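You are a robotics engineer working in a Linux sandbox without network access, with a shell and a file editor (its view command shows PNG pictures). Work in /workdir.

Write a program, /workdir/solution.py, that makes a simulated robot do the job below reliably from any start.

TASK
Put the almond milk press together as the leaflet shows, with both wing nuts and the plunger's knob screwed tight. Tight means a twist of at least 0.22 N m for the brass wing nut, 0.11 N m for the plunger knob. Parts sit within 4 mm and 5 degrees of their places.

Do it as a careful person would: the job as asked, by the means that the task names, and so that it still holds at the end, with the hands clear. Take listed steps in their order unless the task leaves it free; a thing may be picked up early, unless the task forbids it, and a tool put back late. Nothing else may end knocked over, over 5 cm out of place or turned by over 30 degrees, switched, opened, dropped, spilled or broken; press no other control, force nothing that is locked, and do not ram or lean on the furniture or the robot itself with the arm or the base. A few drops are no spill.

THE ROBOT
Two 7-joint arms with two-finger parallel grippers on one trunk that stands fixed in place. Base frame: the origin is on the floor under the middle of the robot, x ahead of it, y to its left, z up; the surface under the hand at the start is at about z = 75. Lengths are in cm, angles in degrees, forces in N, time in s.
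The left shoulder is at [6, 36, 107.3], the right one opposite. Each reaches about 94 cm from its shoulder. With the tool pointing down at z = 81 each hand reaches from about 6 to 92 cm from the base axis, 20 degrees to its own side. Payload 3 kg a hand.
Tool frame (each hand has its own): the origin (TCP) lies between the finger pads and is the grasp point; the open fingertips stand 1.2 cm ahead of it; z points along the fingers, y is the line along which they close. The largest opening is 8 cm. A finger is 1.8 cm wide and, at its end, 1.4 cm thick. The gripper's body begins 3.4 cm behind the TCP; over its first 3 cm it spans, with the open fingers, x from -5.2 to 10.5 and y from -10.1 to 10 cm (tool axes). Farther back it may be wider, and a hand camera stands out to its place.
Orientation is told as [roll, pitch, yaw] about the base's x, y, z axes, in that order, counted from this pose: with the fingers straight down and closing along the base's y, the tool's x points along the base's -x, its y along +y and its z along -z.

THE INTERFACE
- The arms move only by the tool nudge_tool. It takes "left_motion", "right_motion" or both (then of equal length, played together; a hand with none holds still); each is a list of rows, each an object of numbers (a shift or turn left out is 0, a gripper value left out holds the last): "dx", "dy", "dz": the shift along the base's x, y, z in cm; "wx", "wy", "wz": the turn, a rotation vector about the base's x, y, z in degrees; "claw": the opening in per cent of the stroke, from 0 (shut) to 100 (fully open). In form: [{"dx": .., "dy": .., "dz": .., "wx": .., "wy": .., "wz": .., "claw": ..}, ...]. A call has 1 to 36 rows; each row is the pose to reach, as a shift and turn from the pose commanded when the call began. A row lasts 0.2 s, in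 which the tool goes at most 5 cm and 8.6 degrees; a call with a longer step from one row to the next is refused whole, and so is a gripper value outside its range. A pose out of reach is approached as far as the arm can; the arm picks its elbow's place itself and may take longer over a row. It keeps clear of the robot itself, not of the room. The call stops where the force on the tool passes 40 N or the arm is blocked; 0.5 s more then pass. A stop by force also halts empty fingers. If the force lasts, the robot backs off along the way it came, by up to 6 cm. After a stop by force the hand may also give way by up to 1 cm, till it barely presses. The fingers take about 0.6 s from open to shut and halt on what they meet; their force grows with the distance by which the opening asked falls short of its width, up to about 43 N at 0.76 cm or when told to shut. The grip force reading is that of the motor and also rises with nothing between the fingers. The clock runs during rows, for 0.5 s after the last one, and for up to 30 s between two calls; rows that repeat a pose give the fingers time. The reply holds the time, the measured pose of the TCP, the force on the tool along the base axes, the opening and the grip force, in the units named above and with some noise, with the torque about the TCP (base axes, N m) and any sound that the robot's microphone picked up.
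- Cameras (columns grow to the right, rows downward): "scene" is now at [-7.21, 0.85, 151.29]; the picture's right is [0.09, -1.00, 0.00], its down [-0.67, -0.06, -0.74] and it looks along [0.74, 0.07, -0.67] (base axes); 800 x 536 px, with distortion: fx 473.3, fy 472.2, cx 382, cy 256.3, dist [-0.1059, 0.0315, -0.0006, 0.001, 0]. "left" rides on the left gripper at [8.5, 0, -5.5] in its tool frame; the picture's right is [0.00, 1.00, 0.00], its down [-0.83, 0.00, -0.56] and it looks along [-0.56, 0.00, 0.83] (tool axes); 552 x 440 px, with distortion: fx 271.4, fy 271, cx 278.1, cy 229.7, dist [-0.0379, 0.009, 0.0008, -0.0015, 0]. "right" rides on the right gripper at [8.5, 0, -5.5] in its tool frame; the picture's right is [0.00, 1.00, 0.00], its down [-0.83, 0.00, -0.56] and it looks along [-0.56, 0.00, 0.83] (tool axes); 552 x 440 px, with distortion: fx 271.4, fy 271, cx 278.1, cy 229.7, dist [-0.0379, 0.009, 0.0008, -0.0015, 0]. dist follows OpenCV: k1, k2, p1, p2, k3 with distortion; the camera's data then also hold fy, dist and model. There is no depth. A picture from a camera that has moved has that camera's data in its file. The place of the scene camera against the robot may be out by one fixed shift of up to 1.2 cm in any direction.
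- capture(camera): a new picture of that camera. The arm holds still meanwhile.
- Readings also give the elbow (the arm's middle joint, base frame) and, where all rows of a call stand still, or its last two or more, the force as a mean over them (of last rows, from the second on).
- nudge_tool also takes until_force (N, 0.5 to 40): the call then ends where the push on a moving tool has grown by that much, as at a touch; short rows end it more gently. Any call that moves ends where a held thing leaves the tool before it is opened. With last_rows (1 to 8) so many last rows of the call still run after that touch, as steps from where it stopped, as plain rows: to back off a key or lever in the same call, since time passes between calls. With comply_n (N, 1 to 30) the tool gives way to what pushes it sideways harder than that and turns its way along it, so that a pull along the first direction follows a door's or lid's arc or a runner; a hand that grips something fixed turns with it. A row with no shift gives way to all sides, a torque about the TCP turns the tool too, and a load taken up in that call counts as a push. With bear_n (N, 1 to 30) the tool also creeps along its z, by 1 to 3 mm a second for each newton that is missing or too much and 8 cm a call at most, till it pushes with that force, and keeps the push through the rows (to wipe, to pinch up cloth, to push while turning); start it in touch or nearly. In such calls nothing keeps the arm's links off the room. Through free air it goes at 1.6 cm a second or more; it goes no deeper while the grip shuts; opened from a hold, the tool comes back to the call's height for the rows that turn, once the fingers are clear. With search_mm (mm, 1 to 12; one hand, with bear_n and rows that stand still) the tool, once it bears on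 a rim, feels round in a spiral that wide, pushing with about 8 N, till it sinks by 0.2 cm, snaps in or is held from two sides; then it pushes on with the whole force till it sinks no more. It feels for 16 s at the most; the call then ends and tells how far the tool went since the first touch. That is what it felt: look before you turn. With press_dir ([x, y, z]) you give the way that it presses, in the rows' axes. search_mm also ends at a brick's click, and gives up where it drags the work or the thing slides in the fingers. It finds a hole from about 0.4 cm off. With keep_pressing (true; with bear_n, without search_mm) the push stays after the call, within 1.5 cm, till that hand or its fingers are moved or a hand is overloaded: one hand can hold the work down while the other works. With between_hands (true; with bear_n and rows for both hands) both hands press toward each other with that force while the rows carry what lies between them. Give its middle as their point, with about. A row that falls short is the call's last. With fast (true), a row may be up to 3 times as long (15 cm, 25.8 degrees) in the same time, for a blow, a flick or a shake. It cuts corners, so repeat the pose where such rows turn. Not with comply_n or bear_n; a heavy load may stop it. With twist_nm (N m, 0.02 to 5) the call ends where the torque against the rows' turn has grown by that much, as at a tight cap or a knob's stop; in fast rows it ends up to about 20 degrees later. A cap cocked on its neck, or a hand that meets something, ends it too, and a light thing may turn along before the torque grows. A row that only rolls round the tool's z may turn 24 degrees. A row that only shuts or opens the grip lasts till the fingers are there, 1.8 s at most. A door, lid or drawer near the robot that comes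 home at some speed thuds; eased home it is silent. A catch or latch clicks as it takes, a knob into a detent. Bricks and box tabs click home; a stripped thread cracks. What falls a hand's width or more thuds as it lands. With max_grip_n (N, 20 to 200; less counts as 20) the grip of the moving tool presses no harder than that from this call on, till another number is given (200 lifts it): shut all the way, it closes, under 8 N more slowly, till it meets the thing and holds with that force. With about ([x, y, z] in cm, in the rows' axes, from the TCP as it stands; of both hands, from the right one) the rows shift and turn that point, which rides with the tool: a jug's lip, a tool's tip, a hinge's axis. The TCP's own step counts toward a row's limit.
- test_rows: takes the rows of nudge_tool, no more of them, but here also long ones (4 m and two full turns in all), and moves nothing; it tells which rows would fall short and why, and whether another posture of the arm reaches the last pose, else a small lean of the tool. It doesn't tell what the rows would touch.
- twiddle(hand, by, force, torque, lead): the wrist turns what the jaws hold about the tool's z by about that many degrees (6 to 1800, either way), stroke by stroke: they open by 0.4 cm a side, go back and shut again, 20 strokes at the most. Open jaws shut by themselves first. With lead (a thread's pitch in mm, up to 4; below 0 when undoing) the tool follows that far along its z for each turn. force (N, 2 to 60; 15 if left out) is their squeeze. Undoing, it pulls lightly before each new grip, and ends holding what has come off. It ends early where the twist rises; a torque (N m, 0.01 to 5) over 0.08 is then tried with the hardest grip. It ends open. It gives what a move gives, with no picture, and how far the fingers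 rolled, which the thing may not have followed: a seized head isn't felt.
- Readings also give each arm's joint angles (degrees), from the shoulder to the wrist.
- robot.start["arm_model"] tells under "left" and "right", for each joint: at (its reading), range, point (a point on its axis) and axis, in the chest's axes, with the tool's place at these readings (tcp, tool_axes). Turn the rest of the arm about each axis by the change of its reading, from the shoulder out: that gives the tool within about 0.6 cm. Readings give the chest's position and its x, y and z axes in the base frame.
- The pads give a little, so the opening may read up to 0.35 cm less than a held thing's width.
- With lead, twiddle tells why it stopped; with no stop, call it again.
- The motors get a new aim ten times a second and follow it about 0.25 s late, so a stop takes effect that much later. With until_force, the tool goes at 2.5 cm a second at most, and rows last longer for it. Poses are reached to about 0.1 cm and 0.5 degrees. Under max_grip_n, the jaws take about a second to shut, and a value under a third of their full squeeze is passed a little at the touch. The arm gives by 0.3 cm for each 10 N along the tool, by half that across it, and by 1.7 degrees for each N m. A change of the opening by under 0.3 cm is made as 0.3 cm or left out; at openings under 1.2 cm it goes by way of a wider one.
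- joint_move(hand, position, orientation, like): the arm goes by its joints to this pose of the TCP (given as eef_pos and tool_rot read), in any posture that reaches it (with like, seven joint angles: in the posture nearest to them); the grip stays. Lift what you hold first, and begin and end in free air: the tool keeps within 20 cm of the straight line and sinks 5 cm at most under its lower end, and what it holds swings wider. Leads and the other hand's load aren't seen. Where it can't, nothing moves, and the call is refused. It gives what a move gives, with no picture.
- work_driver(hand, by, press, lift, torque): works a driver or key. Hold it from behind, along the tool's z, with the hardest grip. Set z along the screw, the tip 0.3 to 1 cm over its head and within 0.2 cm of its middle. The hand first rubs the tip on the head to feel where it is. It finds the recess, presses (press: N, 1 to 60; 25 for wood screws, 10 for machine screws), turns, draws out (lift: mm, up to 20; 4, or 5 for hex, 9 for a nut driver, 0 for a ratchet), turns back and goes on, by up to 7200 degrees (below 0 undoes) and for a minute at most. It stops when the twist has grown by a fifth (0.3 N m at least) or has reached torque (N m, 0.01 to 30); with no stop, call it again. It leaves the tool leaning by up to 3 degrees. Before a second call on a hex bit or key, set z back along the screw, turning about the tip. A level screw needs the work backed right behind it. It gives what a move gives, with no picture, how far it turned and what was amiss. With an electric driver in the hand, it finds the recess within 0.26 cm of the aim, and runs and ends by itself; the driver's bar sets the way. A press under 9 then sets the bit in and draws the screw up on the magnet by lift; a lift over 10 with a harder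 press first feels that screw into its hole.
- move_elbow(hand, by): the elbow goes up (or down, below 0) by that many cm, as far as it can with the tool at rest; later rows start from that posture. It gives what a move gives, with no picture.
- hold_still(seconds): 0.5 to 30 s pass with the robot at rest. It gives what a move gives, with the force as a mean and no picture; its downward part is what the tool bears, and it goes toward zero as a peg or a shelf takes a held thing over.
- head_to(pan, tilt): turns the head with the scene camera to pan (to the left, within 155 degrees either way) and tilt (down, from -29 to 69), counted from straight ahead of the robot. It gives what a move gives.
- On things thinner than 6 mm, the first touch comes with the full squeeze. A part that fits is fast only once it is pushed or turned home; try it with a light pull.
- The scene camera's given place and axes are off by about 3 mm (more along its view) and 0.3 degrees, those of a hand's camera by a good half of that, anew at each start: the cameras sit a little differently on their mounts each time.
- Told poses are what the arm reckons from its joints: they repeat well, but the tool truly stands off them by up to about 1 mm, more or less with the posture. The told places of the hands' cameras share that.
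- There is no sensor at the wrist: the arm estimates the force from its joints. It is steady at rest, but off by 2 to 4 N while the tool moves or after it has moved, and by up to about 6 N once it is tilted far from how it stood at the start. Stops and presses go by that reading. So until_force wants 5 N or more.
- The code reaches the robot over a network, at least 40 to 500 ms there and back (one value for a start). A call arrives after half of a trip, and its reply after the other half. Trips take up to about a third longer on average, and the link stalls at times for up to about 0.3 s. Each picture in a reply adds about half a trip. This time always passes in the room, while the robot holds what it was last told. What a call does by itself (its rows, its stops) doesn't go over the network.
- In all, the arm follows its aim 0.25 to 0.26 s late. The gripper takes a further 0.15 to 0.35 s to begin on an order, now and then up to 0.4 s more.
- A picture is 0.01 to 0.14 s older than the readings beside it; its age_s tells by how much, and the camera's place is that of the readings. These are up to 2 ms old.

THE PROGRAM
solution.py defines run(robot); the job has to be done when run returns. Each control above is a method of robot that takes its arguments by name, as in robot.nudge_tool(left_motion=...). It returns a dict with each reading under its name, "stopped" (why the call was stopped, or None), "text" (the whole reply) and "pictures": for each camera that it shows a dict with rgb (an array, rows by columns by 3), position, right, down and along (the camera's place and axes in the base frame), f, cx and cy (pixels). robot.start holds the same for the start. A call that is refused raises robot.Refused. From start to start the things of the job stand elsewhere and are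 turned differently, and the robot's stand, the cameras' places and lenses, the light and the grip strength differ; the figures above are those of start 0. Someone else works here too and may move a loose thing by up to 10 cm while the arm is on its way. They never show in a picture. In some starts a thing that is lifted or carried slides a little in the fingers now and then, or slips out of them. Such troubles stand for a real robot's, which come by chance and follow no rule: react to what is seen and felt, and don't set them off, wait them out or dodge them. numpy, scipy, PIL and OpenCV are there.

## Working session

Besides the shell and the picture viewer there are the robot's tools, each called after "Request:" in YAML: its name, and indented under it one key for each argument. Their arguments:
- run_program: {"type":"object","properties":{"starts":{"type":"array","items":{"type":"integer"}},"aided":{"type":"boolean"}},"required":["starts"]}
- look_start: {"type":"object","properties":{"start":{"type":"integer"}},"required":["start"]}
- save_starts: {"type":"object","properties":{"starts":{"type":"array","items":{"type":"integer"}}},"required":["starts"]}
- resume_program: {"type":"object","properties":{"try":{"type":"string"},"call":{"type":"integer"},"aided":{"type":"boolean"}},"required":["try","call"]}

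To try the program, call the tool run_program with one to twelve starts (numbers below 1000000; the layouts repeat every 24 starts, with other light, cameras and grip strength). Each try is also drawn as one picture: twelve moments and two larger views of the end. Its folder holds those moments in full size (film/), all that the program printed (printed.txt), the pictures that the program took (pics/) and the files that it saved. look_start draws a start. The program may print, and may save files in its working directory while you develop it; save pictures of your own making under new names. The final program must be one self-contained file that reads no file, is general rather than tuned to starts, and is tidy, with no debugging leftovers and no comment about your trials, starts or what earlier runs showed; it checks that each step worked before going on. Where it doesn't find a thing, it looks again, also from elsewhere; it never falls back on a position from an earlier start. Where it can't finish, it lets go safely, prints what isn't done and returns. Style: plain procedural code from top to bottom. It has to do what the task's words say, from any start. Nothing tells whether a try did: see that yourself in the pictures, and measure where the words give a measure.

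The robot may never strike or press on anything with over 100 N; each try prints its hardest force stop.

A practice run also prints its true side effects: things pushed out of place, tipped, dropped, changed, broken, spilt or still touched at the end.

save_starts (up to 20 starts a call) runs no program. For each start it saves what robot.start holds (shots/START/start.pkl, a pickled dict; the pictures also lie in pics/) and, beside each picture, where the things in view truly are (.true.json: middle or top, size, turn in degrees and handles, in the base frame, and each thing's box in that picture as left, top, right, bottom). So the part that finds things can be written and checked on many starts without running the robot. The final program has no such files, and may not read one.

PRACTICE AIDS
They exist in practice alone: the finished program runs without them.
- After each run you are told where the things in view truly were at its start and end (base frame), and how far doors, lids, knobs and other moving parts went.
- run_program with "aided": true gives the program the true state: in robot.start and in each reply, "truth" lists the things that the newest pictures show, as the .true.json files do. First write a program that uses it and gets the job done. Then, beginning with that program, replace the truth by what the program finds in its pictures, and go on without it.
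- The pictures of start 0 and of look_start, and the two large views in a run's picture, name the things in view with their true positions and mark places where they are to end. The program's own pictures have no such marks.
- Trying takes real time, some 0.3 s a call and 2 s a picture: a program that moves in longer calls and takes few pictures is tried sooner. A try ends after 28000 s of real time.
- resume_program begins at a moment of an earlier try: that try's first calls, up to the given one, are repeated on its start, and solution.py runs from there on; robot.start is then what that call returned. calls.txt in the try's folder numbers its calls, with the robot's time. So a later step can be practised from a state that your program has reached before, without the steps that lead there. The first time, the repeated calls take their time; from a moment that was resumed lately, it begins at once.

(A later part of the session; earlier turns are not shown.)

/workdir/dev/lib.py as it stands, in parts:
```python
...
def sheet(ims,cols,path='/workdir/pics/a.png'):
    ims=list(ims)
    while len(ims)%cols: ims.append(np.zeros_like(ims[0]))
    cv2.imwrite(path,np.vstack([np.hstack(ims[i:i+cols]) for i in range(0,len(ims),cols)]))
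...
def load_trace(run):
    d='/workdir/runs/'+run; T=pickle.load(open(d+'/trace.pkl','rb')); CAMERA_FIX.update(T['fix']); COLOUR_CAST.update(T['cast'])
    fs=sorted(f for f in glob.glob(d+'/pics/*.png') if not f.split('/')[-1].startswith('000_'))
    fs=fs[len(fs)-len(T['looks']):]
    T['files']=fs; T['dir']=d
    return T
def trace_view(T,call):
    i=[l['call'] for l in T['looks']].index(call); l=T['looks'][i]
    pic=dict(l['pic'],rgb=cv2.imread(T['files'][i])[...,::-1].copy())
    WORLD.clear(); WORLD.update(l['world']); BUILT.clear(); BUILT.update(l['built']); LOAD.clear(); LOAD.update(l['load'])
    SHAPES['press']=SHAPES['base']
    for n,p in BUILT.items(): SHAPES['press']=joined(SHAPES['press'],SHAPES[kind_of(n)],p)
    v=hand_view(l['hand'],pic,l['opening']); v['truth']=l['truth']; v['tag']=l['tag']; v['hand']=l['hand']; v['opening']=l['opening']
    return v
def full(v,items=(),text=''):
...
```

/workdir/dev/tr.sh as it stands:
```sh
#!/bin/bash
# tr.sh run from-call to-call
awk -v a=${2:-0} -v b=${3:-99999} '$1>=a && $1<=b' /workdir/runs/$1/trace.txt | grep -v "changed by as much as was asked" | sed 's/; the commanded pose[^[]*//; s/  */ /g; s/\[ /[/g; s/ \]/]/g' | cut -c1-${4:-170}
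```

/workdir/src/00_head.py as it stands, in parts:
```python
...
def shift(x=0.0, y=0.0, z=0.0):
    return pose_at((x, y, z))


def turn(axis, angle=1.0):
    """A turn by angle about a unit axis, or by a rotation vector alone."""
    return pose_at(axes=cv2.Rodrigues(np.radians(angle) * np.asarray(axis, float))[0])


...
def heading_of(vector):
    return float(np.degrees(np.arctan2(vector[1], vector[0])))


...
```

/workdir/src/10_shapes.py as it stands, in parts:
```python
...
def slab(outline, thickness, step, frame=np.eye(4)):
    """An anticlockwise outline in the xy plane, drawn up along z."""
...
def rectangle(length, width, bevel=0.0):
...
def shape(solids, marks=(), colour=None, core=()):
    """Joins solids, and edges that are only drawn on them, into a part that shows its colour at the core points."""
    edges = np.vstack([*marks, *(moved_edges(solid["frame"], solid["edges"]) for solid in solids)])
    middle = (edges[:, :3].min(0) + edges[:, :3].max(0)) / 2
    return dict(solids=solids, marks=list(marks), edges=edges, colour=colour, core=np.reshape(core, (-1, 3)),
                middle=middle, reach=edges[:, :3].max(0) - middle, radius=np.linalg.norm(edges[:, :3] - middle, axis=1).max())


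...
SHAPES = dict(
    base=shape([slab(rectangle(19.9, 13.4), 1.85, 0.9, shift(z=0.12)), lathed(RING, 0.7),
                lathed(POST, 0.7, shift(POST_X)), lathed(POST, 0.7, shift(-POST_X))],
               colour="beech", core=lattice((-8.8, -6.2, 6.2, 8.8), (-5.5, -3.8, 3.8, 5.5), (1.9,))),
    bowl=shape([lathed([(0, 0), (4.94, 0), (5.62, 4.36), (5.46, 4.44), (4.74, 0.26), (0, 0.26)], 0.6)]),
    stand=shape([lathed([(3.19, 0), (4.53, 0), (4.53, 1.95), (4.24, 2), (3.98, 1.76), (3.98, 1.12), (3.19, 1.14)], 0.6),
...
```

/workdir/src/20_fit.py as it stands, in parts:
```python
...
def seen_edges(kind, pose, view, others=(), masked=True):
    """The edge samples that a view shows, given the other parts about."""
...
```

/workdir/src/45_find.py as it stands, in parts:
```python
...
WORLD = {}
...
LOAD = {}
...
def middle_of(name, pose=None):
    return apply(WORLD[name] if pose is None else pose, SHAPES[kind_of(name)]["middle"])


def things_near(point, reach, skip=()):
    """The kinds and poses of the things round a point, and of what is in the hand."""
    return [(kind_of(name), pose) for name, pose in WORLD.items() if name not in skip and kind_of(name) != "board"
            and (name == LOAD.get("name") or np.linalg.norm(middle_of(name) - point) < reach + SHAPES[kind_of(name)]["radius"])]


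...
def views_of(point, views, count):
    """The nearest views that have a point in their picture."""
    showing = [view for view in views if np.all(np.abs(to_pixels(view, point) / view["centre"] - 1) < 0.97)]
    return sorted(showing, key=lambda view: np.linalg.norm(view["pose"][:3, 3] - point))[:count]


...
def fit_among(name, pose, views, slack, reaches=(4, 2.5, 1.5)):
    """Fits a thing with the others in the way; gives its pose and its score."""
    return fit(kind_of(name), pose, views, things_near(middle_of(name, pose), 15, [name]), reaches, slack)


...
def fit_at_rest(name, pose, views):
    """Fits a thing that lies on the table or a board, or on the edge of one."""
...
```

```bash
cd /workdir; grep -n "=====" runs/028_start11/trace.txt | tail -4; dev/tr.sh 028_start11 $(grep "===== nut" runs/028_start11/trace.txt | tail -1 | awk '{print $1}') 99999 200 | head -50
```

```text
92: 130  269.0 ===== sleeve 1
106: 158  328.9 ===== sleeve 2
120: 185  383.9 ===== crossbar
159: 228  509.2 ===== nut 1
 228 509.2 locate_press True s0.61 press@[69.4 -15.6 84.1] t0 e[0.04 -0.02 0.06] T0 yaw 94.9
 228 509.2 check_seated True s0.68 crossbar@[69.4 -15.4 90.8] t1 e[0.03 0.21 -0.] T0 off [0.24 -0.02 0.01]
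 228 509.2 ===== nut 1
 228 509.2 best_pick nut 1 cost inf - goals 1
 228 509.2 best_pick nut 1 cost 10.0 left [64.1 32.4 76.8] slant 0 span 50 swing -0 bend 26 roll -19 goals 46
 232 527.0 find nut 1 s0.68 [64. 32.4 75.7] t90
 232 527.0 find nut 1 s0.68 [64. 32.4 75.7] t90
 232 527.0 locate True s0.68 nut 1@[64. 32.4 75.7] t90 e[0.11 0.04 -0.07] T90
 232 527.0 best_pick nut 1 cost inf - goals 1
 232 527.0 best_pick nut 1 cost 9.5 left [64.1 32.5 76.3] slant 0 span 50 swing -0 bend 26 roll -19 goals 46
 236 537.5 feel_down of 3.40 short 0.97 F[1.1, -0.7, -1.6] stop
 237 539.0 take -> False
 237 539.0 best_pick nut 1 cost inf - goals 1
 237 539.0 best_pick nut 1 cost 10.0 left [64. 32.4 76.3] slant 0 span 50 swing 0 bend 26 roll -4 goals 46
 239 553.2 find nut 1 s0.76 [64. 32.5 75.8] t90
 239 553.2 find nut 1 s0.76 [64. 32.5 75.8] t90
 239 553.2 locate True s0.76 nut 1@[64. 32.4 75.8] t90 e[0.1 0.05 -0.04] T90
 239 553.2 best_pick nut 1 cost inf - goals 1
 239 553.2 best_pick nut 1 cost 9.4 left [64. 32.4 76.4] slant 0 span 50 swing -0 bend 26 roll -4 goals 46
 243 562.5 feel_down of 3.40 short 0.84 F[-0.9, 1.5, 0.7] stop
 244 563.9 take -> False
 244 563.9 best_pick nut 1 cost inf - goals 1
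 244 563.9 best_pick nut 1 cost 10.0 left [64. 32.4 76.4] slant 0 span 50 swing -0 bend 26 roll -4 goals 46
 246 575.4 find nut 1 s0.79 [64. 32.5 75.8] t90
 246 575.4 find nut 1 s0.79 [64. 32.5 75.8] t90
 246 575.4 locate True s0.79 nut 1@[64. 32.5 75.8] t90 e[0.1 0.07 -0.04] T90
 246 575.4 best_pick nut 1 cost 5.6 left [64.4 32.4 76.7] slant 18 span 57 swing 2 bend 53 roll -183 goals 1
 250 583.4 feel_down of 3.40 short 0.78 F[-0.5, 0.2, 1.1] stop
 251 585.0 take -> False
 251 585.0 best_pick nut 1 cost 5.2 left [64.4 32.4 76.7] slant 18 span 57 swing 2 bend 53 roll -183 goals 1
 254 592.6 find nut 1 s0.45 [64.2 32.5 75.8] t101
 254 592.6 find nut 1 s0.45 [64.2 32.5 75.8] t101
 254 592.6 locate True s0.45 nut 1@[63.9 32.5 75.7] t90 e[0.03 0.12 -0.05] T90
 254 592.6 best_pick nut 1 cost 4.3 left [64.8 32.4 76.6] slant 18 span 58 swing 1 bend 55 roll -183 goals 1
 258 600.9 feel_down of 3.40 short 0.82 F[0.4, -0.8, 1.8] stop
 259 602.4 take -> False
 259 602.4 best_pick nut 1 cost 4.9 left [64.8 32.4 76.6] slant 18 span 58 swing 1 bend 55 roll -183 goals 1
 261 604.4 find nut 1 s0.63 [64. 32.5 75.8] t90
 261 604.4 find nut 1 s0.63 [64. 32.5 75.8] t90
 261 604.4 locate True s0.62 nut 1@[63.9 32.5 75.7] t90 e[0.03 0.13 -0.06] T90
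 261 604.4 best_pick nut 1 cost 4.2 left [64.6 32.4 76.3] slant 6 span 53 swing 1 bend 36 roll -184 goals 1
 265 612.9 feel_down of 3.40 short 0.97 F[-1.4, 1.1, -0.6] stop
 266 614.5 take -> False
 266 614.5 best_pick nut 1 cost 4.7 left [64.6 32.4 76.3] slant 6 span 53 swing 1 bend 36 roll -184 goals 1
 268 616.4 find nut 1 s0.63 [64. 32.5 75.8] t91
 268 616.4 find nut 1 s0.63 [64. 32.5 75.8] t91
 268 616.4 locate True s0.63 nut 1@[63.9 32.5 75.7] t90 e[0.02 0.1 -0.05] T90
 268 616.4 best_pick nut 1 cost 4.7 left [64.4 32.4 76.6] slant 18 span 57 swing 1 bend 55 roll -183 goals 1
 272 624.5 feel_down of 3.40 short 0.86 F[-0.3, 0.6, -0.8] stop
 273 626.0 take -> False
```

```bash
cd /workdir; cat > dev/t15.py <<'E'
exec(open('/workdir/dev/lib.py').read())
T=load_trace('028_start11')
print([l['call'] for l in T['looks'] if 225<l['call']<280])
ims=[]
for c in (230,232,239,261):
    try: v=trace_view(T,c)
    except Exception as e: print(c,e); continue
    ims.append(full(v,[('board',WORLD['board 1'])],str(c)))
for n in ('board 1','board 2','nut 1'): print(n,WORLD[n][:3,3],heading_of(WORLD[n][:3,0]),WORLD[n][:3,0])
print([ (t['name'],t['centre'],t['yaw'],t['size'] if 'size' in t else '') for t in v['truth']])
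sheet(ims,2)
E
python3 dev/t15.py
```

```text
[228, 230, 232, 239, 246, 254, 261, 268, 275]
board 1 [69.039 14.432 75.   ] 90.02607024858781 [-0.  1.  0.]
board 2 [ 68.402 -45.358  75.   ] 93.23399320671437 [-0.056  0.998  0.   ]
nut 1 [62.902 32.651 75.752] 82.43617381317338 [0.132 0.991 0.001]Traceback (most recent call last):
  File "/workdir/dev/t15.py", line 10, in <module>
    print([ (t['name'],t['centre'],t['yaw'],t['size'] if 'size' in t else '') for t in v['truth']])
                                   ~^^^^^^^
KeyError: 'yaw'
```

View /workdir/pics/a.png

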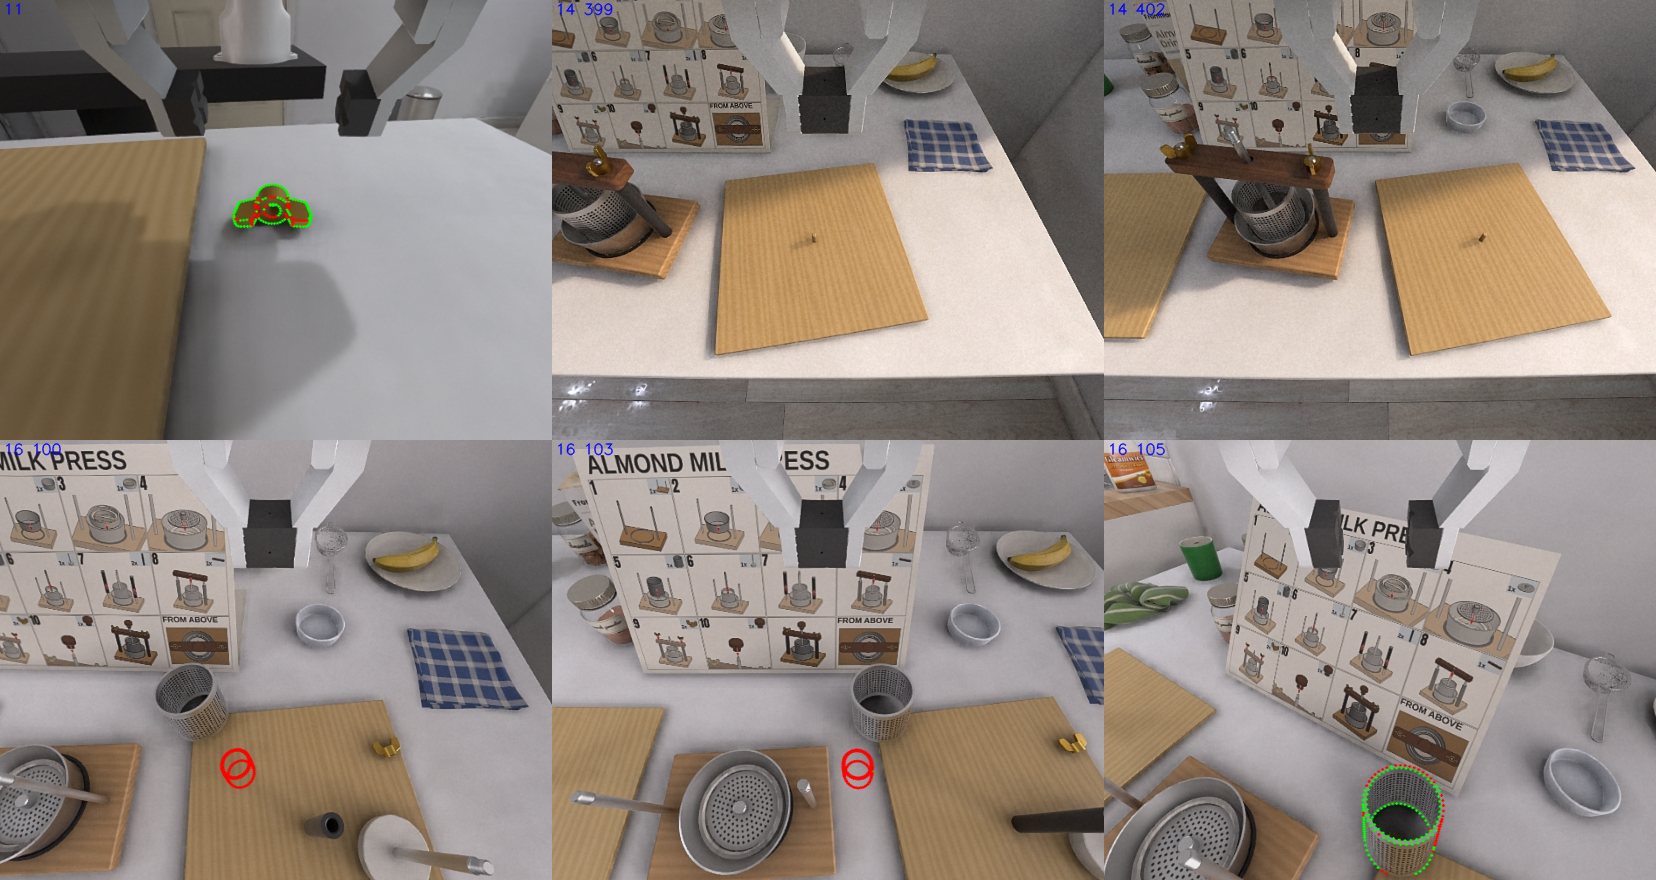

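```bash
cd /workdir; sed -i "s/^print(\[ (t\['name'\].*/print([t for t in v['truth'] if 'board' in t['name']])/" dev/t15.py; python3 dev/t15.py
```

```text
[228, 230, 232, 239, 246, 254, 261, 268, 275]
board 1 [69.039 14.432 75.   ] 90.02607024858781 [-0.  1.  0.]
board 2 [ 68.402 -45.358  75.   ] 93.23399320671437 [-0.056  0.998  0.   ]
nut 1 [62.902 32.651 75.752] 82.43617381317338 [0.132 0.991 0.001]
[{'name': 'drying board', 'centre': [68.8, 14.5, 76.5], 'size': [28.0, 29.0, 3.0], 'yaw': -90.0, 'tilt': 0, 'foot_top_z': [75.0, 78.0]}]
```

View /workdir/pics/a.png

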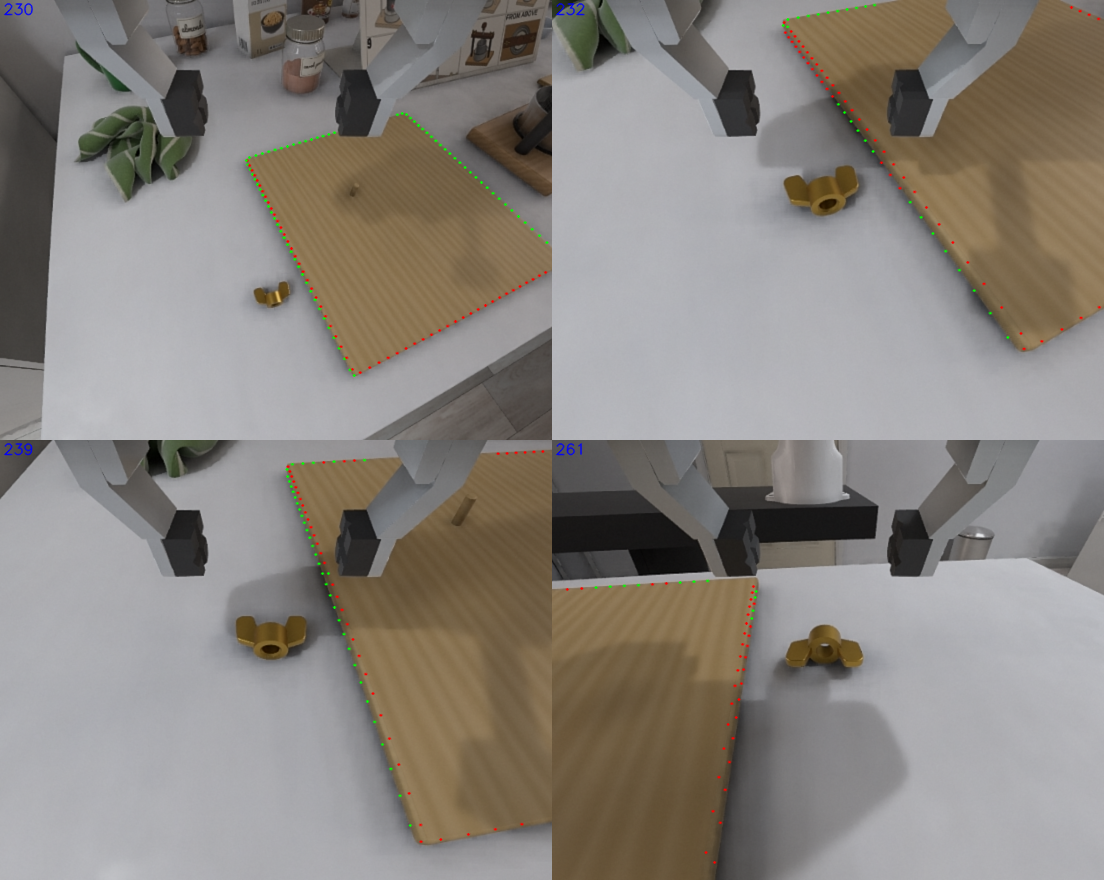

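```bash
cd /workdir; cat > dev/t15.py <<'E'
exec(open('/workdir/dev/lib.py').read())
for s in range(10,18):
    T=load_trace('028_start%d'%s)
    calls=[l['call'] for l in T['looks']][:8]
    views=[trace_view(T,c) for c in calls]
    tr=[t for v in views for t in v['truth'] if 'board' in t['name']]
    W=T['states'][0]['world']; WORLD.clear(); WORLD.update(W)
    for b in ('board 1','board 2'):
        t=min(tr,key=lambda t:np.linalg.norm(t['centre'][:2]-W[b][:2,3]))
        out=[]
        keep=SHAPES['board']
        for dims in ((28,29,.85),(29,28,.85),(28,29,1),(29,28,1),(28.5,28.5,1),(29,29,1)):
            SHAPES['board']=shape([slab(rectangle(*dims[:2]),dims[2],1.0)],colour='bamboo',core=keep['core'])
            p,sc=fit_at_rest(b,shift(*t['centre'][:2],75)@turn(Z,t['yaw']),views_of(W[b][:3,3],views,4))
            out.append('%.2f'%sc)
        SHAPES['board']=keep
        print(s,b,W[b][:2,3]-t['centre'][:2],'%.1f'%heading_of(W[b][:3,0]),t['yaw'],t['size'],out)
E
python3 dev/t15.py
```

```text
10 board 1 [0.115 0.076] 90.2 -90.0 [28.0, 29.0, 3.0] ['0.73', '0.38', '0.65', '0.30', '0.51', '0.41']
10 board 2 [-0.04 -0.13] 96.1 -84.0 [28.0, 29.0, 3.0] ['0.68', '0.34', '0.54', '0.33', '0.51', '0.46']
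11 board 1 [ 0.239 -0.068] 90.0 -90.0 [28.0, 29.0, 3.0] ['0.71', '0.23', '0.65', '0.22', '0.35', '0.38']
11 board 2 [-0.098  0.042] 93.2 -87.0 [28.0, 29.0, 3.0] ['0.70', '0.40', '0.59', '0.29', '0.48', '0.42']
12 board 1 [-0.218 -0.273] 90.2 -90.0 [28.0, 29.0, 3.0] ['0.76', '0.39', '0.62', '0.33', '0.43', '0.43']
12 board 2 [ 0.049 -0.238] 85.4 -95.0 [28.0, 29.0, 3.0] ['0.77', '0.48', '0.64', '0.39', '0.42', '0.56']
13 board 1 [-0.085 -0.065] 89.9 -90.0 [28.0, 29.0, 3.0] ['0.78', '0.29', '0.65', '0.26', '0.59', '0.42']
13 board 2 [-0.17   0.001] 90.7 -89.0 [28.0, 29.0, 3.0] ['0.76', '0.23', '0.65', '0.25', '0.57', '0.36']
14 board 1 [-0.051 -0.01 ] 90.2 -90.0 [28.0, 29.0, 3.0] ['0.75', '0.37', '0.65', '0.36', '0.60', '0.60']
14 board 2 [0.001 0.018] 98.8 -81.0 [28.0, 29.0, 3.0] ['0.79', '0.40', '0.70', '0.29', '0.56', '0.47']
15 board 1 [-0.112 -0.117] 87.6 -92.0 [28.0, 29.0, 3.0] ['0.81', '0.30', '0.71', '0.29', '0.47', '0.49']
15 board 2 [-0.2   -0.227] 89.7 -90.0 [28.0, 29.0, 3.0] ['0.74', '0.45', '0.62', '0.38', '0.53', '0.54']
16 board 1 [ 0.047 -0.335] 89.9 -90.0 [28.0, 29.0, 3.0] ['0.72', '0.46', '0.63', '0.33', '0.50', '0.52']
16 board 2 [ 0.044 -0.318] 95.7 -84.0 [28.0, 29.0, 3.0] ['0.80', '0.34', '0.69', '0.32', '0.55', '0.54']
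17 board 1 [-0.174 -0.212] 88.0 -92.0 [28.0, 29.0, 3.0] ['0.79', '0.35', '0.69', '0.29', '0.40', '0.47']
17 board 2 [-0.157 -0.2  ] 90.7 -89.0 [28.0, 29.0, 3.0] ['0.75', '0.37', '0.61', '0.30', '0.50', '0.45']
```

```bash
cd /workdir; dev/tr.sh 028_start17 225 275 220 | grep -v " find "; echo ...; dev/tr.sh 028_start17 365 460 200 | grep -v " find " | grep -v "roll -2 "
```

```text
 225 481.8 insert -> True
 228 485.4 locate_press True s0.42 press@[65.3 -4.4 84.1] t0 e[-0.2 0.04 0.06] T0 yaw 81.9
 228 485.4 check_seated True s0.73 crossbar@[65.4 -4.4 90.8] t0 e[-0.05 0.01 -0.01] T0 off [-0.01 -0.15 -0.]
 228 485.4 ===== nut 1
 228 485.4 best_pick nut 1 cost 4.7 right [67.4 -31.6 77.3] slant 11 span 57 swing -4 bend 48 roll -192 goals 1
 235 504.8 locate True s0.59 nut 1@[66.9 -31.7 76.7] t91 e[-0.02 -0.12 -0.06] T90
 235 504.8 best_pick nut 1 cost 4.3 right [67.5 -31.5 77.3] slant 13 span 58 swing -5 bend 51 roll -193 goals 1
 242 517.2 measure_load False s0.00 w3.59 nut 1@[66.9 -31.7 80.7] t92 e[-0. -0.1 -0.09] T90 grip [-0.55 -0.04 0.78 0.98 0. -0.21]
 242 517.2 best_goal final False right [65.4 -28.5 78.9] slant 12 span 54 swing 18 bend 39 roll -129
 245 536.8 feel_down of 3.40 short 0.41 F[-0.3, -2.5, 0.6] stop
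 247 540.4 set_aside -> None
 247 540.4 best_pick nut 1 cost 3.0 right [65.3 -28.5 77.3] slant 18 span 55 swing 24 bend 44 roll -135 goals 1
 249 542.7 locate True s0.69 nut 1@[64.9 -27.8 76.7] t90 e[-0.08 -0.1 -0.12] T90
 249 542.7 best_pick nut 1 cost 2.4 right [65.3 -28.5 77.2] slant 18 span 55 swing 24 bend 44 roll -135 goals 1
 253 551.9 ! right {'until_force': 6} stopped in row 9 (right hand): the force on the tool passed its limit at 40 N (the readings are from after the stop)[] F [-0.1, -0.5, 0.5] z 77.42
 253 551.9 feel_down of 3.40 short 0.21 F[-0.1, -0.5, 0.5] stop
 256 555.5 measure_load True s0.77 w3.59 nut 1@[64.9 -27.8 80.7] t90 e[-0.01 -0.09 -0.06] T90 grip [-0.61 -0. 0.9 0.95 0. -0.31]
 256 555.5 best_goal final True right [64.6 -12.6 94.2] slant 72 span 65 swing 56 bend 103 roll 44
 259 564.3 measure_load True s0.67 w3.59 nut 1@[64.2 -12.1 99.3] t0 e[-0.08 -0.06 -0.04] T0 grip [-0.56 -0. 0.87 0.95 0.01 -0.31]
 259 564.3 locate_press True s0.59 press@[65.4 -4.5 84.1] t0 e[-0.06 -0.07 0.06] T0 yaw 80.7
 262 568.3 measure_load True s0.67 w3.59 nut 1@[64.2 -12.2 94.7] t0 e[-0.07 -0.1 -0.] T0 grip [-0.53 -0. 0.84 0.95 0.01 -0.32]
 262 568.3 locate_press True s0.59 press@[65.4 -4.5 84.1] t0 e[-0.07 -0.13 0.06] T0 yaw 80.7
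 266 574.8 feel_down of 1.60 short 0.38 F[-1.1, -2.1, 0.3] stop
 266 574.8 insert -> True
 269 577.8 locate_press True s0.62 press@[65.4 -4.5 84.1] t0 e[-0.08 -0.14 0.06] T0 yaw 80.7
 269 577.8 check_seated True s0.66 nut 1@[64.2 -12.2 93.4] t1 e[-0.06 -0.09 -0.02] T0 off [0.07 -0.07 -0.]
 272 585.2 locate_press True s0.52 press@[65.4 -4.6 84.1] t0 e[-0.1 -0.22 0.06] T0 yaw 81.1
 272 585.2 measure_on_press True s0.66 nut 1@[64.2 -12.3 93.5] t1 e[-0.1 -0.23 0.06] T0 z 92.42
...
 368 852.8 measure_load True s0.73 w3.59 nut 2@[54.8 16.6 80.7] t90 e[-0.01 -0.17 -0.05] T91 grip [-0.63 0. 0.9 0.95 -0.01 -0.31]
 368 852.8 best_goal final True right [66.1 3.5 94.3] slant 72 span 62 swing -78 bend 76 roll -50
 370 858.5 measure_load True s0.67 w3.59 nut 2@[66.6 3.1 99.2] t1 e[-0.01 -0.18 -0.07] T0 grip [-0.65 -0. 0.91 0.95 -0.02 -0.3]
 370 858.5 locate_press True s0.60 press@[65.4 -4.7 84.1] t0 e[-0.12 -0.18 0.06] T0 yaw 81.3
 373 862.6 measure_load True s0.68 w3.59 nut 2@[66.5 3. 94.6] t0 e[0.02 -0.08 0.04] T1 grip [-0.6 0. 0.87 0.95 -0.03 -0.31]
 373 862.6 locate_press True s0.56 press@[65.4 -4.7 84.1] t0 e[-0.12 -0.17 0.06] T0 yaw 81.4
 377 868.5 feel_down of 1.60 short 0.98 F[-0.1, -1.5, -1.2] stop
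 378 871.1 feel_down of 1.08 short 1.06 F[-0.7, -1.9, -1.6] stop
 379 888.6 ! right {'bear_n': 10, 'search_mm': 3, 'press_dir': [0, 0, -1]} [] F [4.3, -4.0, 5.6] z 94.28
 380 890.1 feel_down of 0.35 short 0.32 F[-0.2, 2.1, -2.1] stop
 380 890.1 insert -> True
 383 893.1 locate_press True s0.57 press@[66. -3.9 84.1] t0 e[-0.06 -0.2 0.06] T0 yaw 84.7
 383 893.1 check_seated True s0.64 nut 2@[66.8 3.9 93.4] t1 e[0.03 -0.09 -0.01] T0 off [0.05 -0.09 -0.]
 389 914.3 locate_press True s0.47 press@[65.9 -3.7 84.1] t0 e[-0.2 0.01 0.06] T0 yaw 84.5
 389 914.3 measure_on_press True s0.64 nut 2@[66.7 4.1 93.4] t1 e[-0.09 0.07 -0.01] T0 z 92.36
 391 919.4 roll -55 Mz -0.01 g 0.0 w 4.99 Fz -0.2 z 97.99
 397 928.5 roll -47 Mz -0.15 g 0.4 w 2.11 Fz -0.1 z 93.93
 399 935.6 roll -205 Mz -0.11 g 1.1 w 2.11 Fz 0.0 z 93.87
 401 943.1 roll -205 Mz -0.06 g 0.1 w 2.18 Fz -0.2 z 93.81
 403 950.1 roll -205 Mz -0.06 g 0.7 w 2.11 Fz -1.3 z 93.78
 405 957.9 roll -205 Mz -0.16 g 0.2 w 2.18 Fz 0.1 z 93.71
 407 965.0 roll -205 Mz -0.11 g 1.2 w 2.11 Fz -0.7 z 93.63
 409 971.9 roll -205 Mz -0.15 g 1.0 w 2.15 Fz 0.4 z 93.56
 411 979.7 roll -206 Mz -0.11 g 0.7 w 2.18 Fz -1.5 z 93.55
 413 991.9 roll -205 Mz -0.01 g 1.0 w 2.09 Fz -0.7 z 93.43
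 415 1005.1 roll -205 Mz -0.15 g 1.0 w 2.12 Fz -1.7 z 93.43
 417 1017.3 roll -205 Mz -0.05 g 0.7 w 2.13 Fz 0.0 z 93.34
 419 1029.6 roll -205 Mz -0.05 g 0.0 w 2.13 Fz -2.1 z 93.24
 421 1044.3 roll -205 Mz 0.11 g 9.1 w 1.89 Fz 1.0 z 93.26
 423 1050.8 ! left {'twist_nm': 0.3} stopped in row 8 (left hand): the torque grew by the amount asked[] F [-0.7, -0.2, -1.2] z 93.3
 423 1050.8 roll -205 STOP Mz 0.15 g 11.0 w 1.94 Fz -1.2 z 93.22
 431 1064.2 ! left {} stopped in row 2 (left hand): the held thing left the tool[] F [-0.8, 0.0, -1.3] z 93.33
 442 1080.4 pull_nut_tight -> False
 443 1081.8 ! left {'twist_nm': 0.3} stopped in row 3 (left hand): the torque grew by the amount asked[] F [-1.7, -3.4, -0.8] z 93.36
 443 1081.8 roll -136 STOP Mz 0.20 g 9.7 w 2.02 Fz -0.8 z 93.28
 447 1087.1 pull_nut_tight -> True
 453 1094.7 notice_changes ['press']
 453 1094.7 locate_press True s0.52 press@[61.8 -2.4 84.1] t0 e[-0.25 0. 0.06] T0 yaw 53.0
 453 1094.7 measure_on_press True s0.53 nut 2@[66.5 3.8 92.7] t2 e[-0.24 0.05 0.15] T0 z 91.71
 453 1094.7 screw_on -> True
 453 1094.7 ===== knob
 453 1094.7 best_pick knob cost 0.6 left [48.5 -15.4 77.9] slant 0 span 59 swing -0 bend 37 roll 49 goals 1
 457 1121.8 locate True s0.73 knob@[48.5 -15.3 76.8] t1 e[-0.16 -0.12 -0.04] T0
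 457 1121.8 best_pick knob cost 0.0 left [48.5 -15.3 77.9] slant 1 span 59 swing 1 bend 37 roll 47 goals 1
```

```bash
cd /workdir; ls runs/028_start17; cat runs/028_start17/printed.txt | tail -5; dev/tr.sh 028_start17 421 447 120 | grep "roll -"; grep -h "40 N" runs/028_*/trace.txt | cut -c1-200; sed -n 250,256p runs/028_start17/calls.txt
```

```text
calls.txt
film
film.png
pics
printed.txt
solution.py
trace.pkl
trace.txt
The press is put together.
 421 1044.3 roll -205 Mz 0.11 g 9.1 w 1.89 Fz 1.0 z 93.26
 423 1050.8 roll -205 STOP Mz 0.15 g 11.0 w 1.94 Fz -1.2 z 93.22
 424 1052.6 roll -2 Mz -0.10 g 2.2 w 2.13 Fz -1.4 z 93.23
 425 1054.4 roll -2 Mz -0.15 g 1.1 w 2.05 Fz -1.1 z 93.23
 426 1055.7 roll -2 Mz -0.14 g 0.0 w 2.05 Fz -1.8 z 93.24
 427 1057.0 roll -2 Mz -0.06 g 0.6 w 2.07 Fz -1.2 z 93.25
 428 1058.5 roll -2 Mz 0.12 g 2.8 w 2.15 Fz -0.7 z 93.25
 429 1060.3 roll -2 Mz 0.50 g 20.3 w 2.16 Fz -0.5 z 93.25
 431 1064.2 roll -2 STOP Mz 0.49 g 23.1 w 1.82 Fz -1.1 z 93.25
 432 1066.0 roll -2 Mz 0.02 g 0.7 w 2.11 Fz -0.8 z 93.27
 433 1067.3 roll -2 Mz 0.03 g 1.7 w 2.12 Fz -0.8 z 93.27
 434 1068.6 roll -2 Mz 0.07 g 2.0 w 2.12 Fz -0.8 z 93.27
 435 1070.5 roll -2 Mz 0.29 g 12.8 w 1.92 Fz -0.6 z 93.28
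 436 1071.8 roll -2 Mz 0.36 g 12.3 w 1.92 Fz -0.8 z 93.28
 437 1073.1 roll -2 Mz 0.43 g 12.0 w 1.92 Fz -1.8 z 93.28
 438 1074.4 roll -2 Mz 0.18 g 11.4 w 1.89 Fz -1.6 z 93.28
 439 1075.8 roll -2 Mz 0.18 g 10.9 w 1.89 Fz -1.5 z 93.28
 440 1077.2 roll -2 Mz 0.24 g 11.3 w 1.89 Fz 0.2 z 93.29
 441 1078.6 roll -2 Mz 0.18 g 10.8 w 1.87 Fz -1.2 z 93.29
 442 1080.4 roll -2 Mz -0.13 g 0.1 w 2.13 Fz -0.9 z 93.27
 443 1081.8 roll -136 STOP Mz 0.20 g 9.7 w 2.02 Fz -0.8 z 93.28
 444 1083.2 roll -2 Mz 0.42 g 9.3 w 1.99 Fz -1.0 z 93.28
 445 1084.5 roll -2 Mz 0.40 g 10.3 w 2.02 Fz -1.9 z 93.29
 446 1085.8 roll -2 Mz 0.31 g 11.0 w 2.04 Fz -1.4 z 93.30
 447 1087.1 roll -2 Mz 0.39 g 10.9 w 2.03 Fz -1.5 z 93.31
 253  551.9     ! right {'until_force': 6} stopped in row 9 (right hand): the force on the tool passed its limit at 40 N (the readings are from after the stop); the commanded pose is now the me [] F [
250 546.4 s nudge_tool
251 547.6 s nudge_tool
252 548.7 s nudge_tool
253 551.9 s nudge_tool
254 553.6 s nudge_tool
255 555.5 s nudge_tool
256 555.9 s capture
```

```bash
cd /workdir; for s in 10 12 13 15 16 14 17; do echo "== $s"; dev/tr.sh 028_start$s 0 9999 200 | awk '/===== nut/{p=1} /===== knob/{p=0} p' | grep -E "roll -2 |STOP|pull_nut|locate_press|=====" | awk '{ if ($0 ~ /roll -2 /) printf "%s ", $6; else if ($0 ~ /STOP/) printf "\n STOP %s Mz %s | ", $4,$7; else if ($0 ~ /pull_nut/) printf "%s ", $NF; else if ($0 ~ /locate_press/) printf "[y%s] ", $NF; else printf "\n--" }'; echo; done
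```

```text
== 10

--[y89.0] [y88.9] [y89.1] [y89.1] 
 STOP -205 Mz -0.09 | 0.02 -0.02 -0.06 0.01 0.01 -0.11 -0.05 -0.05 -0.08 -0.11 -0.08 -0.10 -0.04 -0.05 -0.06 -0.14 -0.13 -0.11 False 
 STOP -205 Mz 0.06 | 0.36 0.50 0.48 0.52 True [y89.6] 
--[y89.4] [y89.4] [y88.9] [y88.9] 
 STOP -205 Mz 0.31 | 0.30 0.36 0.24 0.17 0.20 0.18 0.12 0.19 0.21 0.12 0.14 0.12 0.09 0.07 0.12 0.04 0.10 0.06 False 
 STOP -105 Mz 0.18 | 0.20 0.18 0.20 0.22 0.14 0.16 0.09 0.08 0.10 0.17 0.20 0.32 0.22 0.27 0.28 0.26 0.27 0.33 False 
 STOP -205 Mz 0.21 | 0.49 0.54 0.64 0.71 True [y88.5] 
== 12

--[y88.1] [y88.0] [y87.8] [y87.4] 
 STOP -205 Mz 0.15 | 0.15 0.03 0.06 0.11 0.13 0.11 0.05 0.05 0.06 0.04 0.18 0.25 0.29 0.25 0.28 0.14 0.20 0.11 False 
 STOP -76 Mz 0.38 | 0.30 0.37 0.28 0.27 0.26 0.21 0.10 0.17 0.24 0.10 0.18 0.16 0.25 0.28 0.40 0.37 0.34 0.22 False 
 STOP -205 Mz 0.23 | 0.17 0.11 0.12 0.18 0.16 0.27 0.25 0.21 0.12 0.11 0.12 0.09 0.14 0.24 0.22 0.24 0.17 0.19 False 
 STOP -205 Mz 0.47 | 0.17 0.07 0.16 0.58 0.21 0.20 0.61 0.86 0.48 0.48 True [y81.8] 
--[y82.1] [y82.1] [y82.3] [y82.2] 
 STOP -205 Mz 0.10 | 0.32 0.44 0.50 0.59 True [y83.4] 
== 13

--[y87.6] [y87.8] [y87.4] [y87.2] 
 STOP -205 Mz 0.18 | 0.09 0.10 0.13 0.03 0.32 0.72 0.70 0.62 True [y87.4] 
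--[y87.5] [y87.6] [y87.6] [y87.5] 
 STOP -205 Mz 0.00 | -0.12 -0.12 0.03 -0.16 0.12 0.23 0.20 0.33 0.48 True [y86.0] 
== 15

--[y90.0] [y90.2] [y90.0] [y89.9] 
 STOP -205 Mz -0.02 | -0.10 0.00 -0.08 0.12 -0.01 0.08 0.23 0.25 0.28 0.42 0.43 0.57 True [y89.7] 
--[y89.5] [y89.5] [y89.4] [y89.5] 
 STOP -205 Mz -0.07 | -0.41 -0.16 -0.08 0.17 0.45 0.48 0.45 True [y88.3] 
== 16

== 14

--[y81.6] [y81.8] [y81.5] [y81.5] 
 STOP -205 Mz -0.04 | -0.02 -0.01 -0.01 -0.02 0.19 0.44 0.52 0.52 True [y81.4] 
--[y81.5] [y81.7] [y81.4] [y81.2] 
 STOP -205 Mz 0.08 | 0.01 -0.18 0.43 0.61 0.50 0.60 True [y81.5] [y81.3] 
== 17

--[y80.7] [y80.7] [y80.7] [y81.1] 
 STOP -205 Mz -0.19 | -0.19 -0.17 -0.30 -0.30 -0.19 -0.21 -0.23 -0.30 -0.17 -0.10 0.00 -0.07 -0.23 -0.18 -0.17 -0.27 -0.12 0.02 False 
 STOP -205 Mz -0.14 | -0.25 -0.19 -0.21 0.24 0.33 0.34 0.34 True [y80.5] 
--[y81.3] [y81.4] [y84.7] [y84.5] 
 STOP -205 Mz 0.15 | -0.10 -0.15 -0.14 -0.06 0.12 0.50 Mz 0.02 0.03 0.07 0.29 0.36 0.43 0.18 0.18 0.24 0.18 -0.13 False 
 STOP -136 Mz 0.20 | 0.42 0.40 0.31 0.39 True [y53.0] 
```

```bash
cd /workdir; for s in 10 12 13 15 14 17; do echo "== $s"; dev/tr.sh 028_start$s 0 9999 200 | awk '/===== nut/{p=1} /===== knob/{p=0} p' | grep -E "roll -|pull_nut|=====|measure_on" | sed 's/ STOP / /' | awk '{ if ($0 ~ /roll -2 /) printf "%s/%d ", $6,$8; else if ($0 ~ /roll -/) printf "[%s %s/%d z%s]", $4,$6,$8,substr($NF,2); else if ($0 ~ /pull_nut/) printf "%s\n", $NF; else if ($0 ~ /measure_on/) printf "(z %s)\n",$NF; else printf "--" }' | sed -E 's/^(\[[^]]*\]){9}//'; echo; done
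```

```text
== 10
--[final left/26 z70][nut cost/0 z][nut cost/0 z][nut cost/0 z](z 92.30)
0.02/0 -0.02/1 -0.06/1 0.01/0 0.01/0 -0.11/0 -0.05/1 -0.05/0 -0.08/1 -0.11/0 -0.08/0 -0.10/1 -0.04/0 -0.05/0 -0.06/0 -0.14/1 -0.13/1 -0.11/0 False
[-132 -0.02/1 z3.41][-205 -0.16/0 z3.36][-205 0.03/1 z3.30][-205 -0.18/0 z3.22][-205 0.06/10 z3.24]0.36/11 0.50/11 0.48/11 0.52/11 True
(z 91.60)
--[final right/-16 z59][nut cost/0 z][nut cost/0 z](z 92.41)
[-206 0.12/1 z3.45][-205 0.31/0 z3.37]0.30/0 0.36/1 0.24/0 0.17/0 0.20/0 0.18/0 0.12/1 0.19/0 0.21/0 0.12/0 0.14/0 0.12/1 0.09/0 0.07/0 0.12/0 0.04/1 0.10/0 0.06/0 False
[-105 0.18/0 z3.34]0.20/0 0.18/0 0.20/0 0.22/0 0.14/0 0.16/0 0.09/0 0.08/0 0.10/0 0.17/1 0.20/0 0.32/1 0.22/0 0.27/0 0.28/0 0.26/0 0.27/1 0.33/1 False
[-38 0.07/0 z3.30][-205 0.25/0 z3.30][-205 0.17/0 z3.21][-205 0.05/0 z3.15][-205 0.21/8 z3.14]0.49/10 0.54/11 0.64/12 0.71/12 True
(z 91.63)

== 12
--[final right/15 z78](z 92.37)
[-205 0.27/0 z3.46][-205 0.38/1 z3.37][-205 0.15/0 z3.32]0.15/0 0.03/1 0.06/0 0.11/1 0.13/0 0.11/0 0.05/0 0.05/0 0.06/0 0.04/1 0.18/1 0.25/0 0.29/1 0.25/0 0.28/1 0.14/1 0.20/0 0.11/0 False
[-76 0.38/0 z3.29]0.30/1 0.37/0 0.28/1 0.27/0 0.26/1 0.21/0 0.10/1 0.17/0 0.24/0 0.10/0 0.18/1 0.16/1 0.25/0 0.28/0 0.40/0 0.37/0 0.34/0 0.22/1 False
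[-26 0.31/0 z3.28][-205 0.23/0 z3.29]0.17/1 0.11/0 0.12/0 0.18/0 0.16/0 0.27/0 0.25/1 0.21/0 0.12/0 0.11/1 0.12/1 0.09/0 0.14/0 0.24/0 0.22/1 0.24/0 0.17/0 0.19/0 False
[-141 0.29/1 z3.21][-205 0.13/1 z3.20][-205 0.47/15 z3.16]0.17/0 0.07/0 0.16/0 0.58/14 0.21/0 0.20/0 0.61/13 0.86/14 0.48/13 0.48/12 True
(z 91.56)
--[nut cost/0 z][nut cost/0 z][final right/3 z54](z 92.40)
[-206 -0.05/0 z3.51][-205 -0.06/1 z3.44][-205 -0.12/1 z3.37][-205 0.05/1 z3.32][-205 -0.09/0 z3.28][-205 0.10/7 z3.27]0.32/8 0.44/10 0.50/10 0.59/11 True
(z 91.67)

== 13
--[nut cost/0 z6][nut cost/0 z6][final left/16 z54][nut cost/0 z][nut cost/0 z](z 92.27)
[-205 0.33/0 z3.38][-205 0.04/0 z3.36][-205 0.17/0 z3.28][-205 0.18/2 z3.29]0.09/0 0.10/0 0.13/0 0.03/0 0.32/14 0.72/14 0.70/14 0.62/14 True
(z 91.53)
--[nut cost/0 z6][final right/16 z59][nut cost/0 z][nut cost/0 z][nut cost/0 z](z 92.39)
[-205 -0.15/0 z3.49][-205 -0.12/1 z3.40][-205 -0.14/1 z3.33][-205 -0.21/0 z3.31][-205 0.00/0 z3.25]-0.12/0 -0.12/0 0.03/8 -0.16/0 0.12/10 0.23/10 0.20/10 0.33/10 0.48/10 True
(z 91.68)

== 15
--[nut cost/0 z][nut cost/0 z](z 92.30)
[-205 -0.01/0 z3.36][-205 -0.09/0 z3.27][-205 0.07/0 z3.26][-205 -0.02/0 z3.18]-0.10/0 0.00/0 -0.08/0 0.12/8 -0.01/0 0.08/9 0.23/9 0.25/9 0.28/10 0.42/10 0.43/11 0.57/11 True
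(z 91.58)
--[nut cost/0 z][nut cost/0 z](z 92.46)
[-205 -0.25/0 z3.50][-205 -0.26/0 z3.44][-205 -0.10/0 z3.35][-205 -0.31/1 z3.31][-205 -0.07/0 z3.27][-205 -0.07/3 z3.24]-0.41/0 -0.16/0 -0.08/0 0.17/12 0.45/12 0.48/12 0.45/12 True
(z 91.58)

== 14
--[nut cost/0 z][nut cost/0 z](z 92.36)
[-205 -0.02/0 z3.37][-205 0.03/1 z3.30][-205 -0.03/1 z3.20][-205 -0.04/0 z3.22]-0.02/0 -0.01/0 -0.01/0 -0.02/0 0.19/11 0.44/11 0.52/11 0.52/12 True
(z 91.60)
--[nut cost/0 z][nut cost/0 z][nut cost/0 z][nut cost/0 z](z 92.33)
[-206 -0.08/1 z3.40][-205 0.11/1 z3.37][-205 0.05/0 z3.29][-205 0.04/1 z3.24][-205 0.08/0 z3.22]0.01/0 -0.18/0 0.43/11 0.61/11 0.50/11 0.60/12 True
[-70 0.05/0 z8.00](z 91.58)

== 17
--[nut cost/0 z][nut cost/0 z][final right/-28 z129][nut cost/0 z][nut cost/0 z](z 92.42)
[-205 -0.12/1 z3.51][-205 -0.19/0 z3.44]-0.19/0 -0.17/0 -0.30/0 -0.30/0 -0.19/0 -0.21/0 -0.23/0 -0.30/0 -0.17/0 -0.10/1 0.00/0 -0.07/0 -0.23/1 -0.18/1 -0.17/1 -0.27/0 -0.12/0 0.02/1 False
[-73 -0.15/0 z3.42][-205 -0.17/0 z3.39][-205 -0.01/1 z3.29][-205 -0.14/1 z3.25]-0.25/0 -0.19/0 -0.21/0 0.24/11 0.33/10 0.34/11 0.34/11 True
(z 91.71)
--[nut cost/0 z9][nut cost/0 z9][final left/16 z58][nut cost/0 z][nut cost/0 z][final right/3 z50](z 92.36)
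[-205 -0.01/1 z3.43][-205 -0.15/1 z3.43][-205 -0.05/0 z3.34][-205 -0.05/0 z3.24][-205 0.11/9 z3.26][-205 0.15/11 z3.22]-0.10/2 -0.15/1 -0.14/0 -0.06/0 0.12/2 0.50/20 0.49/23 0.02/0 0.03/1 0.07/2 0.29/12 0.36/12 0.43/12 0.18/11 0.18/10 0.24/11 0.18/10 -0.13/0 False
[-136 0.20/9 z3.28]0.42/9 0.40/10 0.31/11 0.39/10 True
(z 91.71)
```

```bash
cd /workdir; cat > dev/t15.py <<'E'
exec(open('/workdir/dev/lib.py').read())
T=load_trace('028_start17')
ims=[]
for c in (242,256):
    v=trace_view(T,c)
    p=v['tool']@LOAD['grip']
    print(c,len(seen_edges('nut',p,v)),len(seen_edges('nut',p,v,things_near(middle_of('nut 1',p),15,['nut 1']))),[k for k,_ in things_near(middle_of('nut 1',p),15,['nut 1'])])
    print(fit_among('nut 1',p,[v],(0.3, 0.3, 0.3, 5, 5, 5),(8,5,3,2,1.5))[1], v['opening'])
    ims.append(full(v,[('nut',p)],str(c)))
sheet(ims,2)
E
python3 dev/t15.py; grep -c search_mm runs/028_*/trace.txt;  grep -B6 search_mm runs/028_*/trace.txt | grep -E "measure_load|locate_press|search_mm|feel_down|measure_rod" | cut -c6-190 | sed 's/  */ /g; s/grip.*//; s/.trace.txt//'
```

```text
242 146 0 ['press', 'leaflet', 'peg']
0.0 3.59
256 147 147 ['press', 'leaflet', 'peg']
0.7656617528286712 3.59
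runs/028_start10/trace.txt:0
runs/028_start11/trace.txt:3
runs/028_start12/trace.txt:1
runs/028_start13/trace.txt:0
runs/028_start14/trace.txt:1
runs/028_start15/trace.txt:0
runs/028_start16/trace.txt:0
runs/028_start17/trace.txt:2
028_start11- 215 453.3 feel_down of 2.80 short 2.22 F[-1.1, 0.9, -0.4] stop
028_start11- 216 454.9 feel_down of 6.22 short 6.13 F[0.5, 2.1, 0.1] stop
028_start11- 217 456.6 feel_down of 6.23 short 6.08 F[0.0, 0.7, -2.9] stop
028_start11: 218 474.2 ! left {'bear_n': 10, 'search_mm': 3, 'press_dir': [0, 0, -1]} [] F [0.6, 2.6, 6.7] z 97.28
028_start11- 219 475.6 feel_down of 5.92 short 5.74 F[0.0, 1.3, -1.9] stop
028_start11- 220 477.6 feel_down of 5.84 short 5.58 F[-1.2, 2.3, -1.0] stop
028_start11: 221 487.9 ! left {'bear_n': 10, 'search_mm': 3, 'press_dir': [0, 0, -1]} stopped in row 3 (left hand): it sank and bears again, or is held from two sides; the
028_start11- 222 489.3 feel_down of 4.91 short 4.91 F[1.4, 1.7, -1.2] stop
028_start11- 223 491.0 feel_down of 5.01 short 5.00 F[0.8, 3.2, -1.6] stop
028_start11: 224 504.4 ! left {'bear_n': 10, 'search_mm': 3, 'press_dir': [0, 0, -1]} stopped in row 3 (left hand): it sank and bears again, or is held from two sides; the
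028_start12- 202 358.9 measure_rod [ 0.06 -0.15 0. ]
028_start12- 205 362.6 measure_load True s0.77 w3.57 crossbar@[70.4 -4.8 97.2] t0 e[-0.09 -0.07 -0.08] T0 
028_start12- 211 371.0 feel_down of 4.02 short 2.71 F[1.3, -2.5, -0.1] stop
028_start12- 212 373.1 feel_down of 2.81 short 1.95 F[0.3, -0.5, 2.5] stop
028_start12: 213 376.8 ! left {'bear_n': 10, 'search_mm': 3, 'press_dir': [0, 0, -1]} stopped in row 3 (left hand): it sank and bears again, or is held from two sides; the
028_start14- 206 359.0 measure_rod [ 0.15 -0. 0. ]
028_start14- 209 362.9 measure_load True s0.86 w3.55 crossbar@[65.8 -5.3 97.2] t0 e[ 0.09 0.09 -0.06] T0 
028_start14- 215 371.1 feel_down of 3.94 short 1.98 F[0.2, 2.0, -0.5] stop
028_start14- 216 372.5 feel_down of 2.08 short 2.08 F[0.5, 2.1, -0.6] stop
028_start14: 217 376.6 ! left {'bear_n': 10, 'search_mm': 3, 'press_dir': [0, 0, -1]} stopped in row 3 (left hand): it sank and bears again, or is held from two sides; the
028_start17- 213 455.4 measure_rod [-0.06 -0.03 0. ]
028_start17- 216 459.6 measure_load True s0.81 w3.55 crossbar@[65.3 -4.4 97.2] t0 e[-0.06 -0.03 -0. ] T0 
028_start17- 222 469.9 feel_down of 3.97 short 1.89 F[-0.3, -0.7, -0.9] stop
028_start17- 223 471.7 feel_down of 1.99 short 1.83 F[-1.1, -1.0, -0.3] stop
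028_start17: 224 480.7 ! left {'bear_n': 10, 'search_mm': 3, 'press_dir': [0, 0, -1]} stopped in row 3 (left hand): it sank and bears again, or is held from two sides; the
028_start17- 373 862.6 measure_load True s0.68 w3.59 nut 2@[66.5 3. 94.6] t0 e[ 0.02 -0.08 0.04] T1 
028_start17- 373 862.6 locate_press True s0.56 press@[65.4 -4.7 84.1] t0 e[-0.12 -0.17 0.06] T0 yaw 81.4
028_start17- 377 868.5 feel_down of 1.60 short 0.98 F[-0.1, -1.5, -1.2] stop
028_start17- 378 871.1 feel_down of 1.08 short 1.06 F[-0.7, -1.9, -1.6] stop
028_start17: 379 888.6 ! right {'bear_n': 10, 'search_mm': 3, 'press_dir': [0, 0, -1]} [] F [4.3, -4.0, 5.6] z 94.28
```

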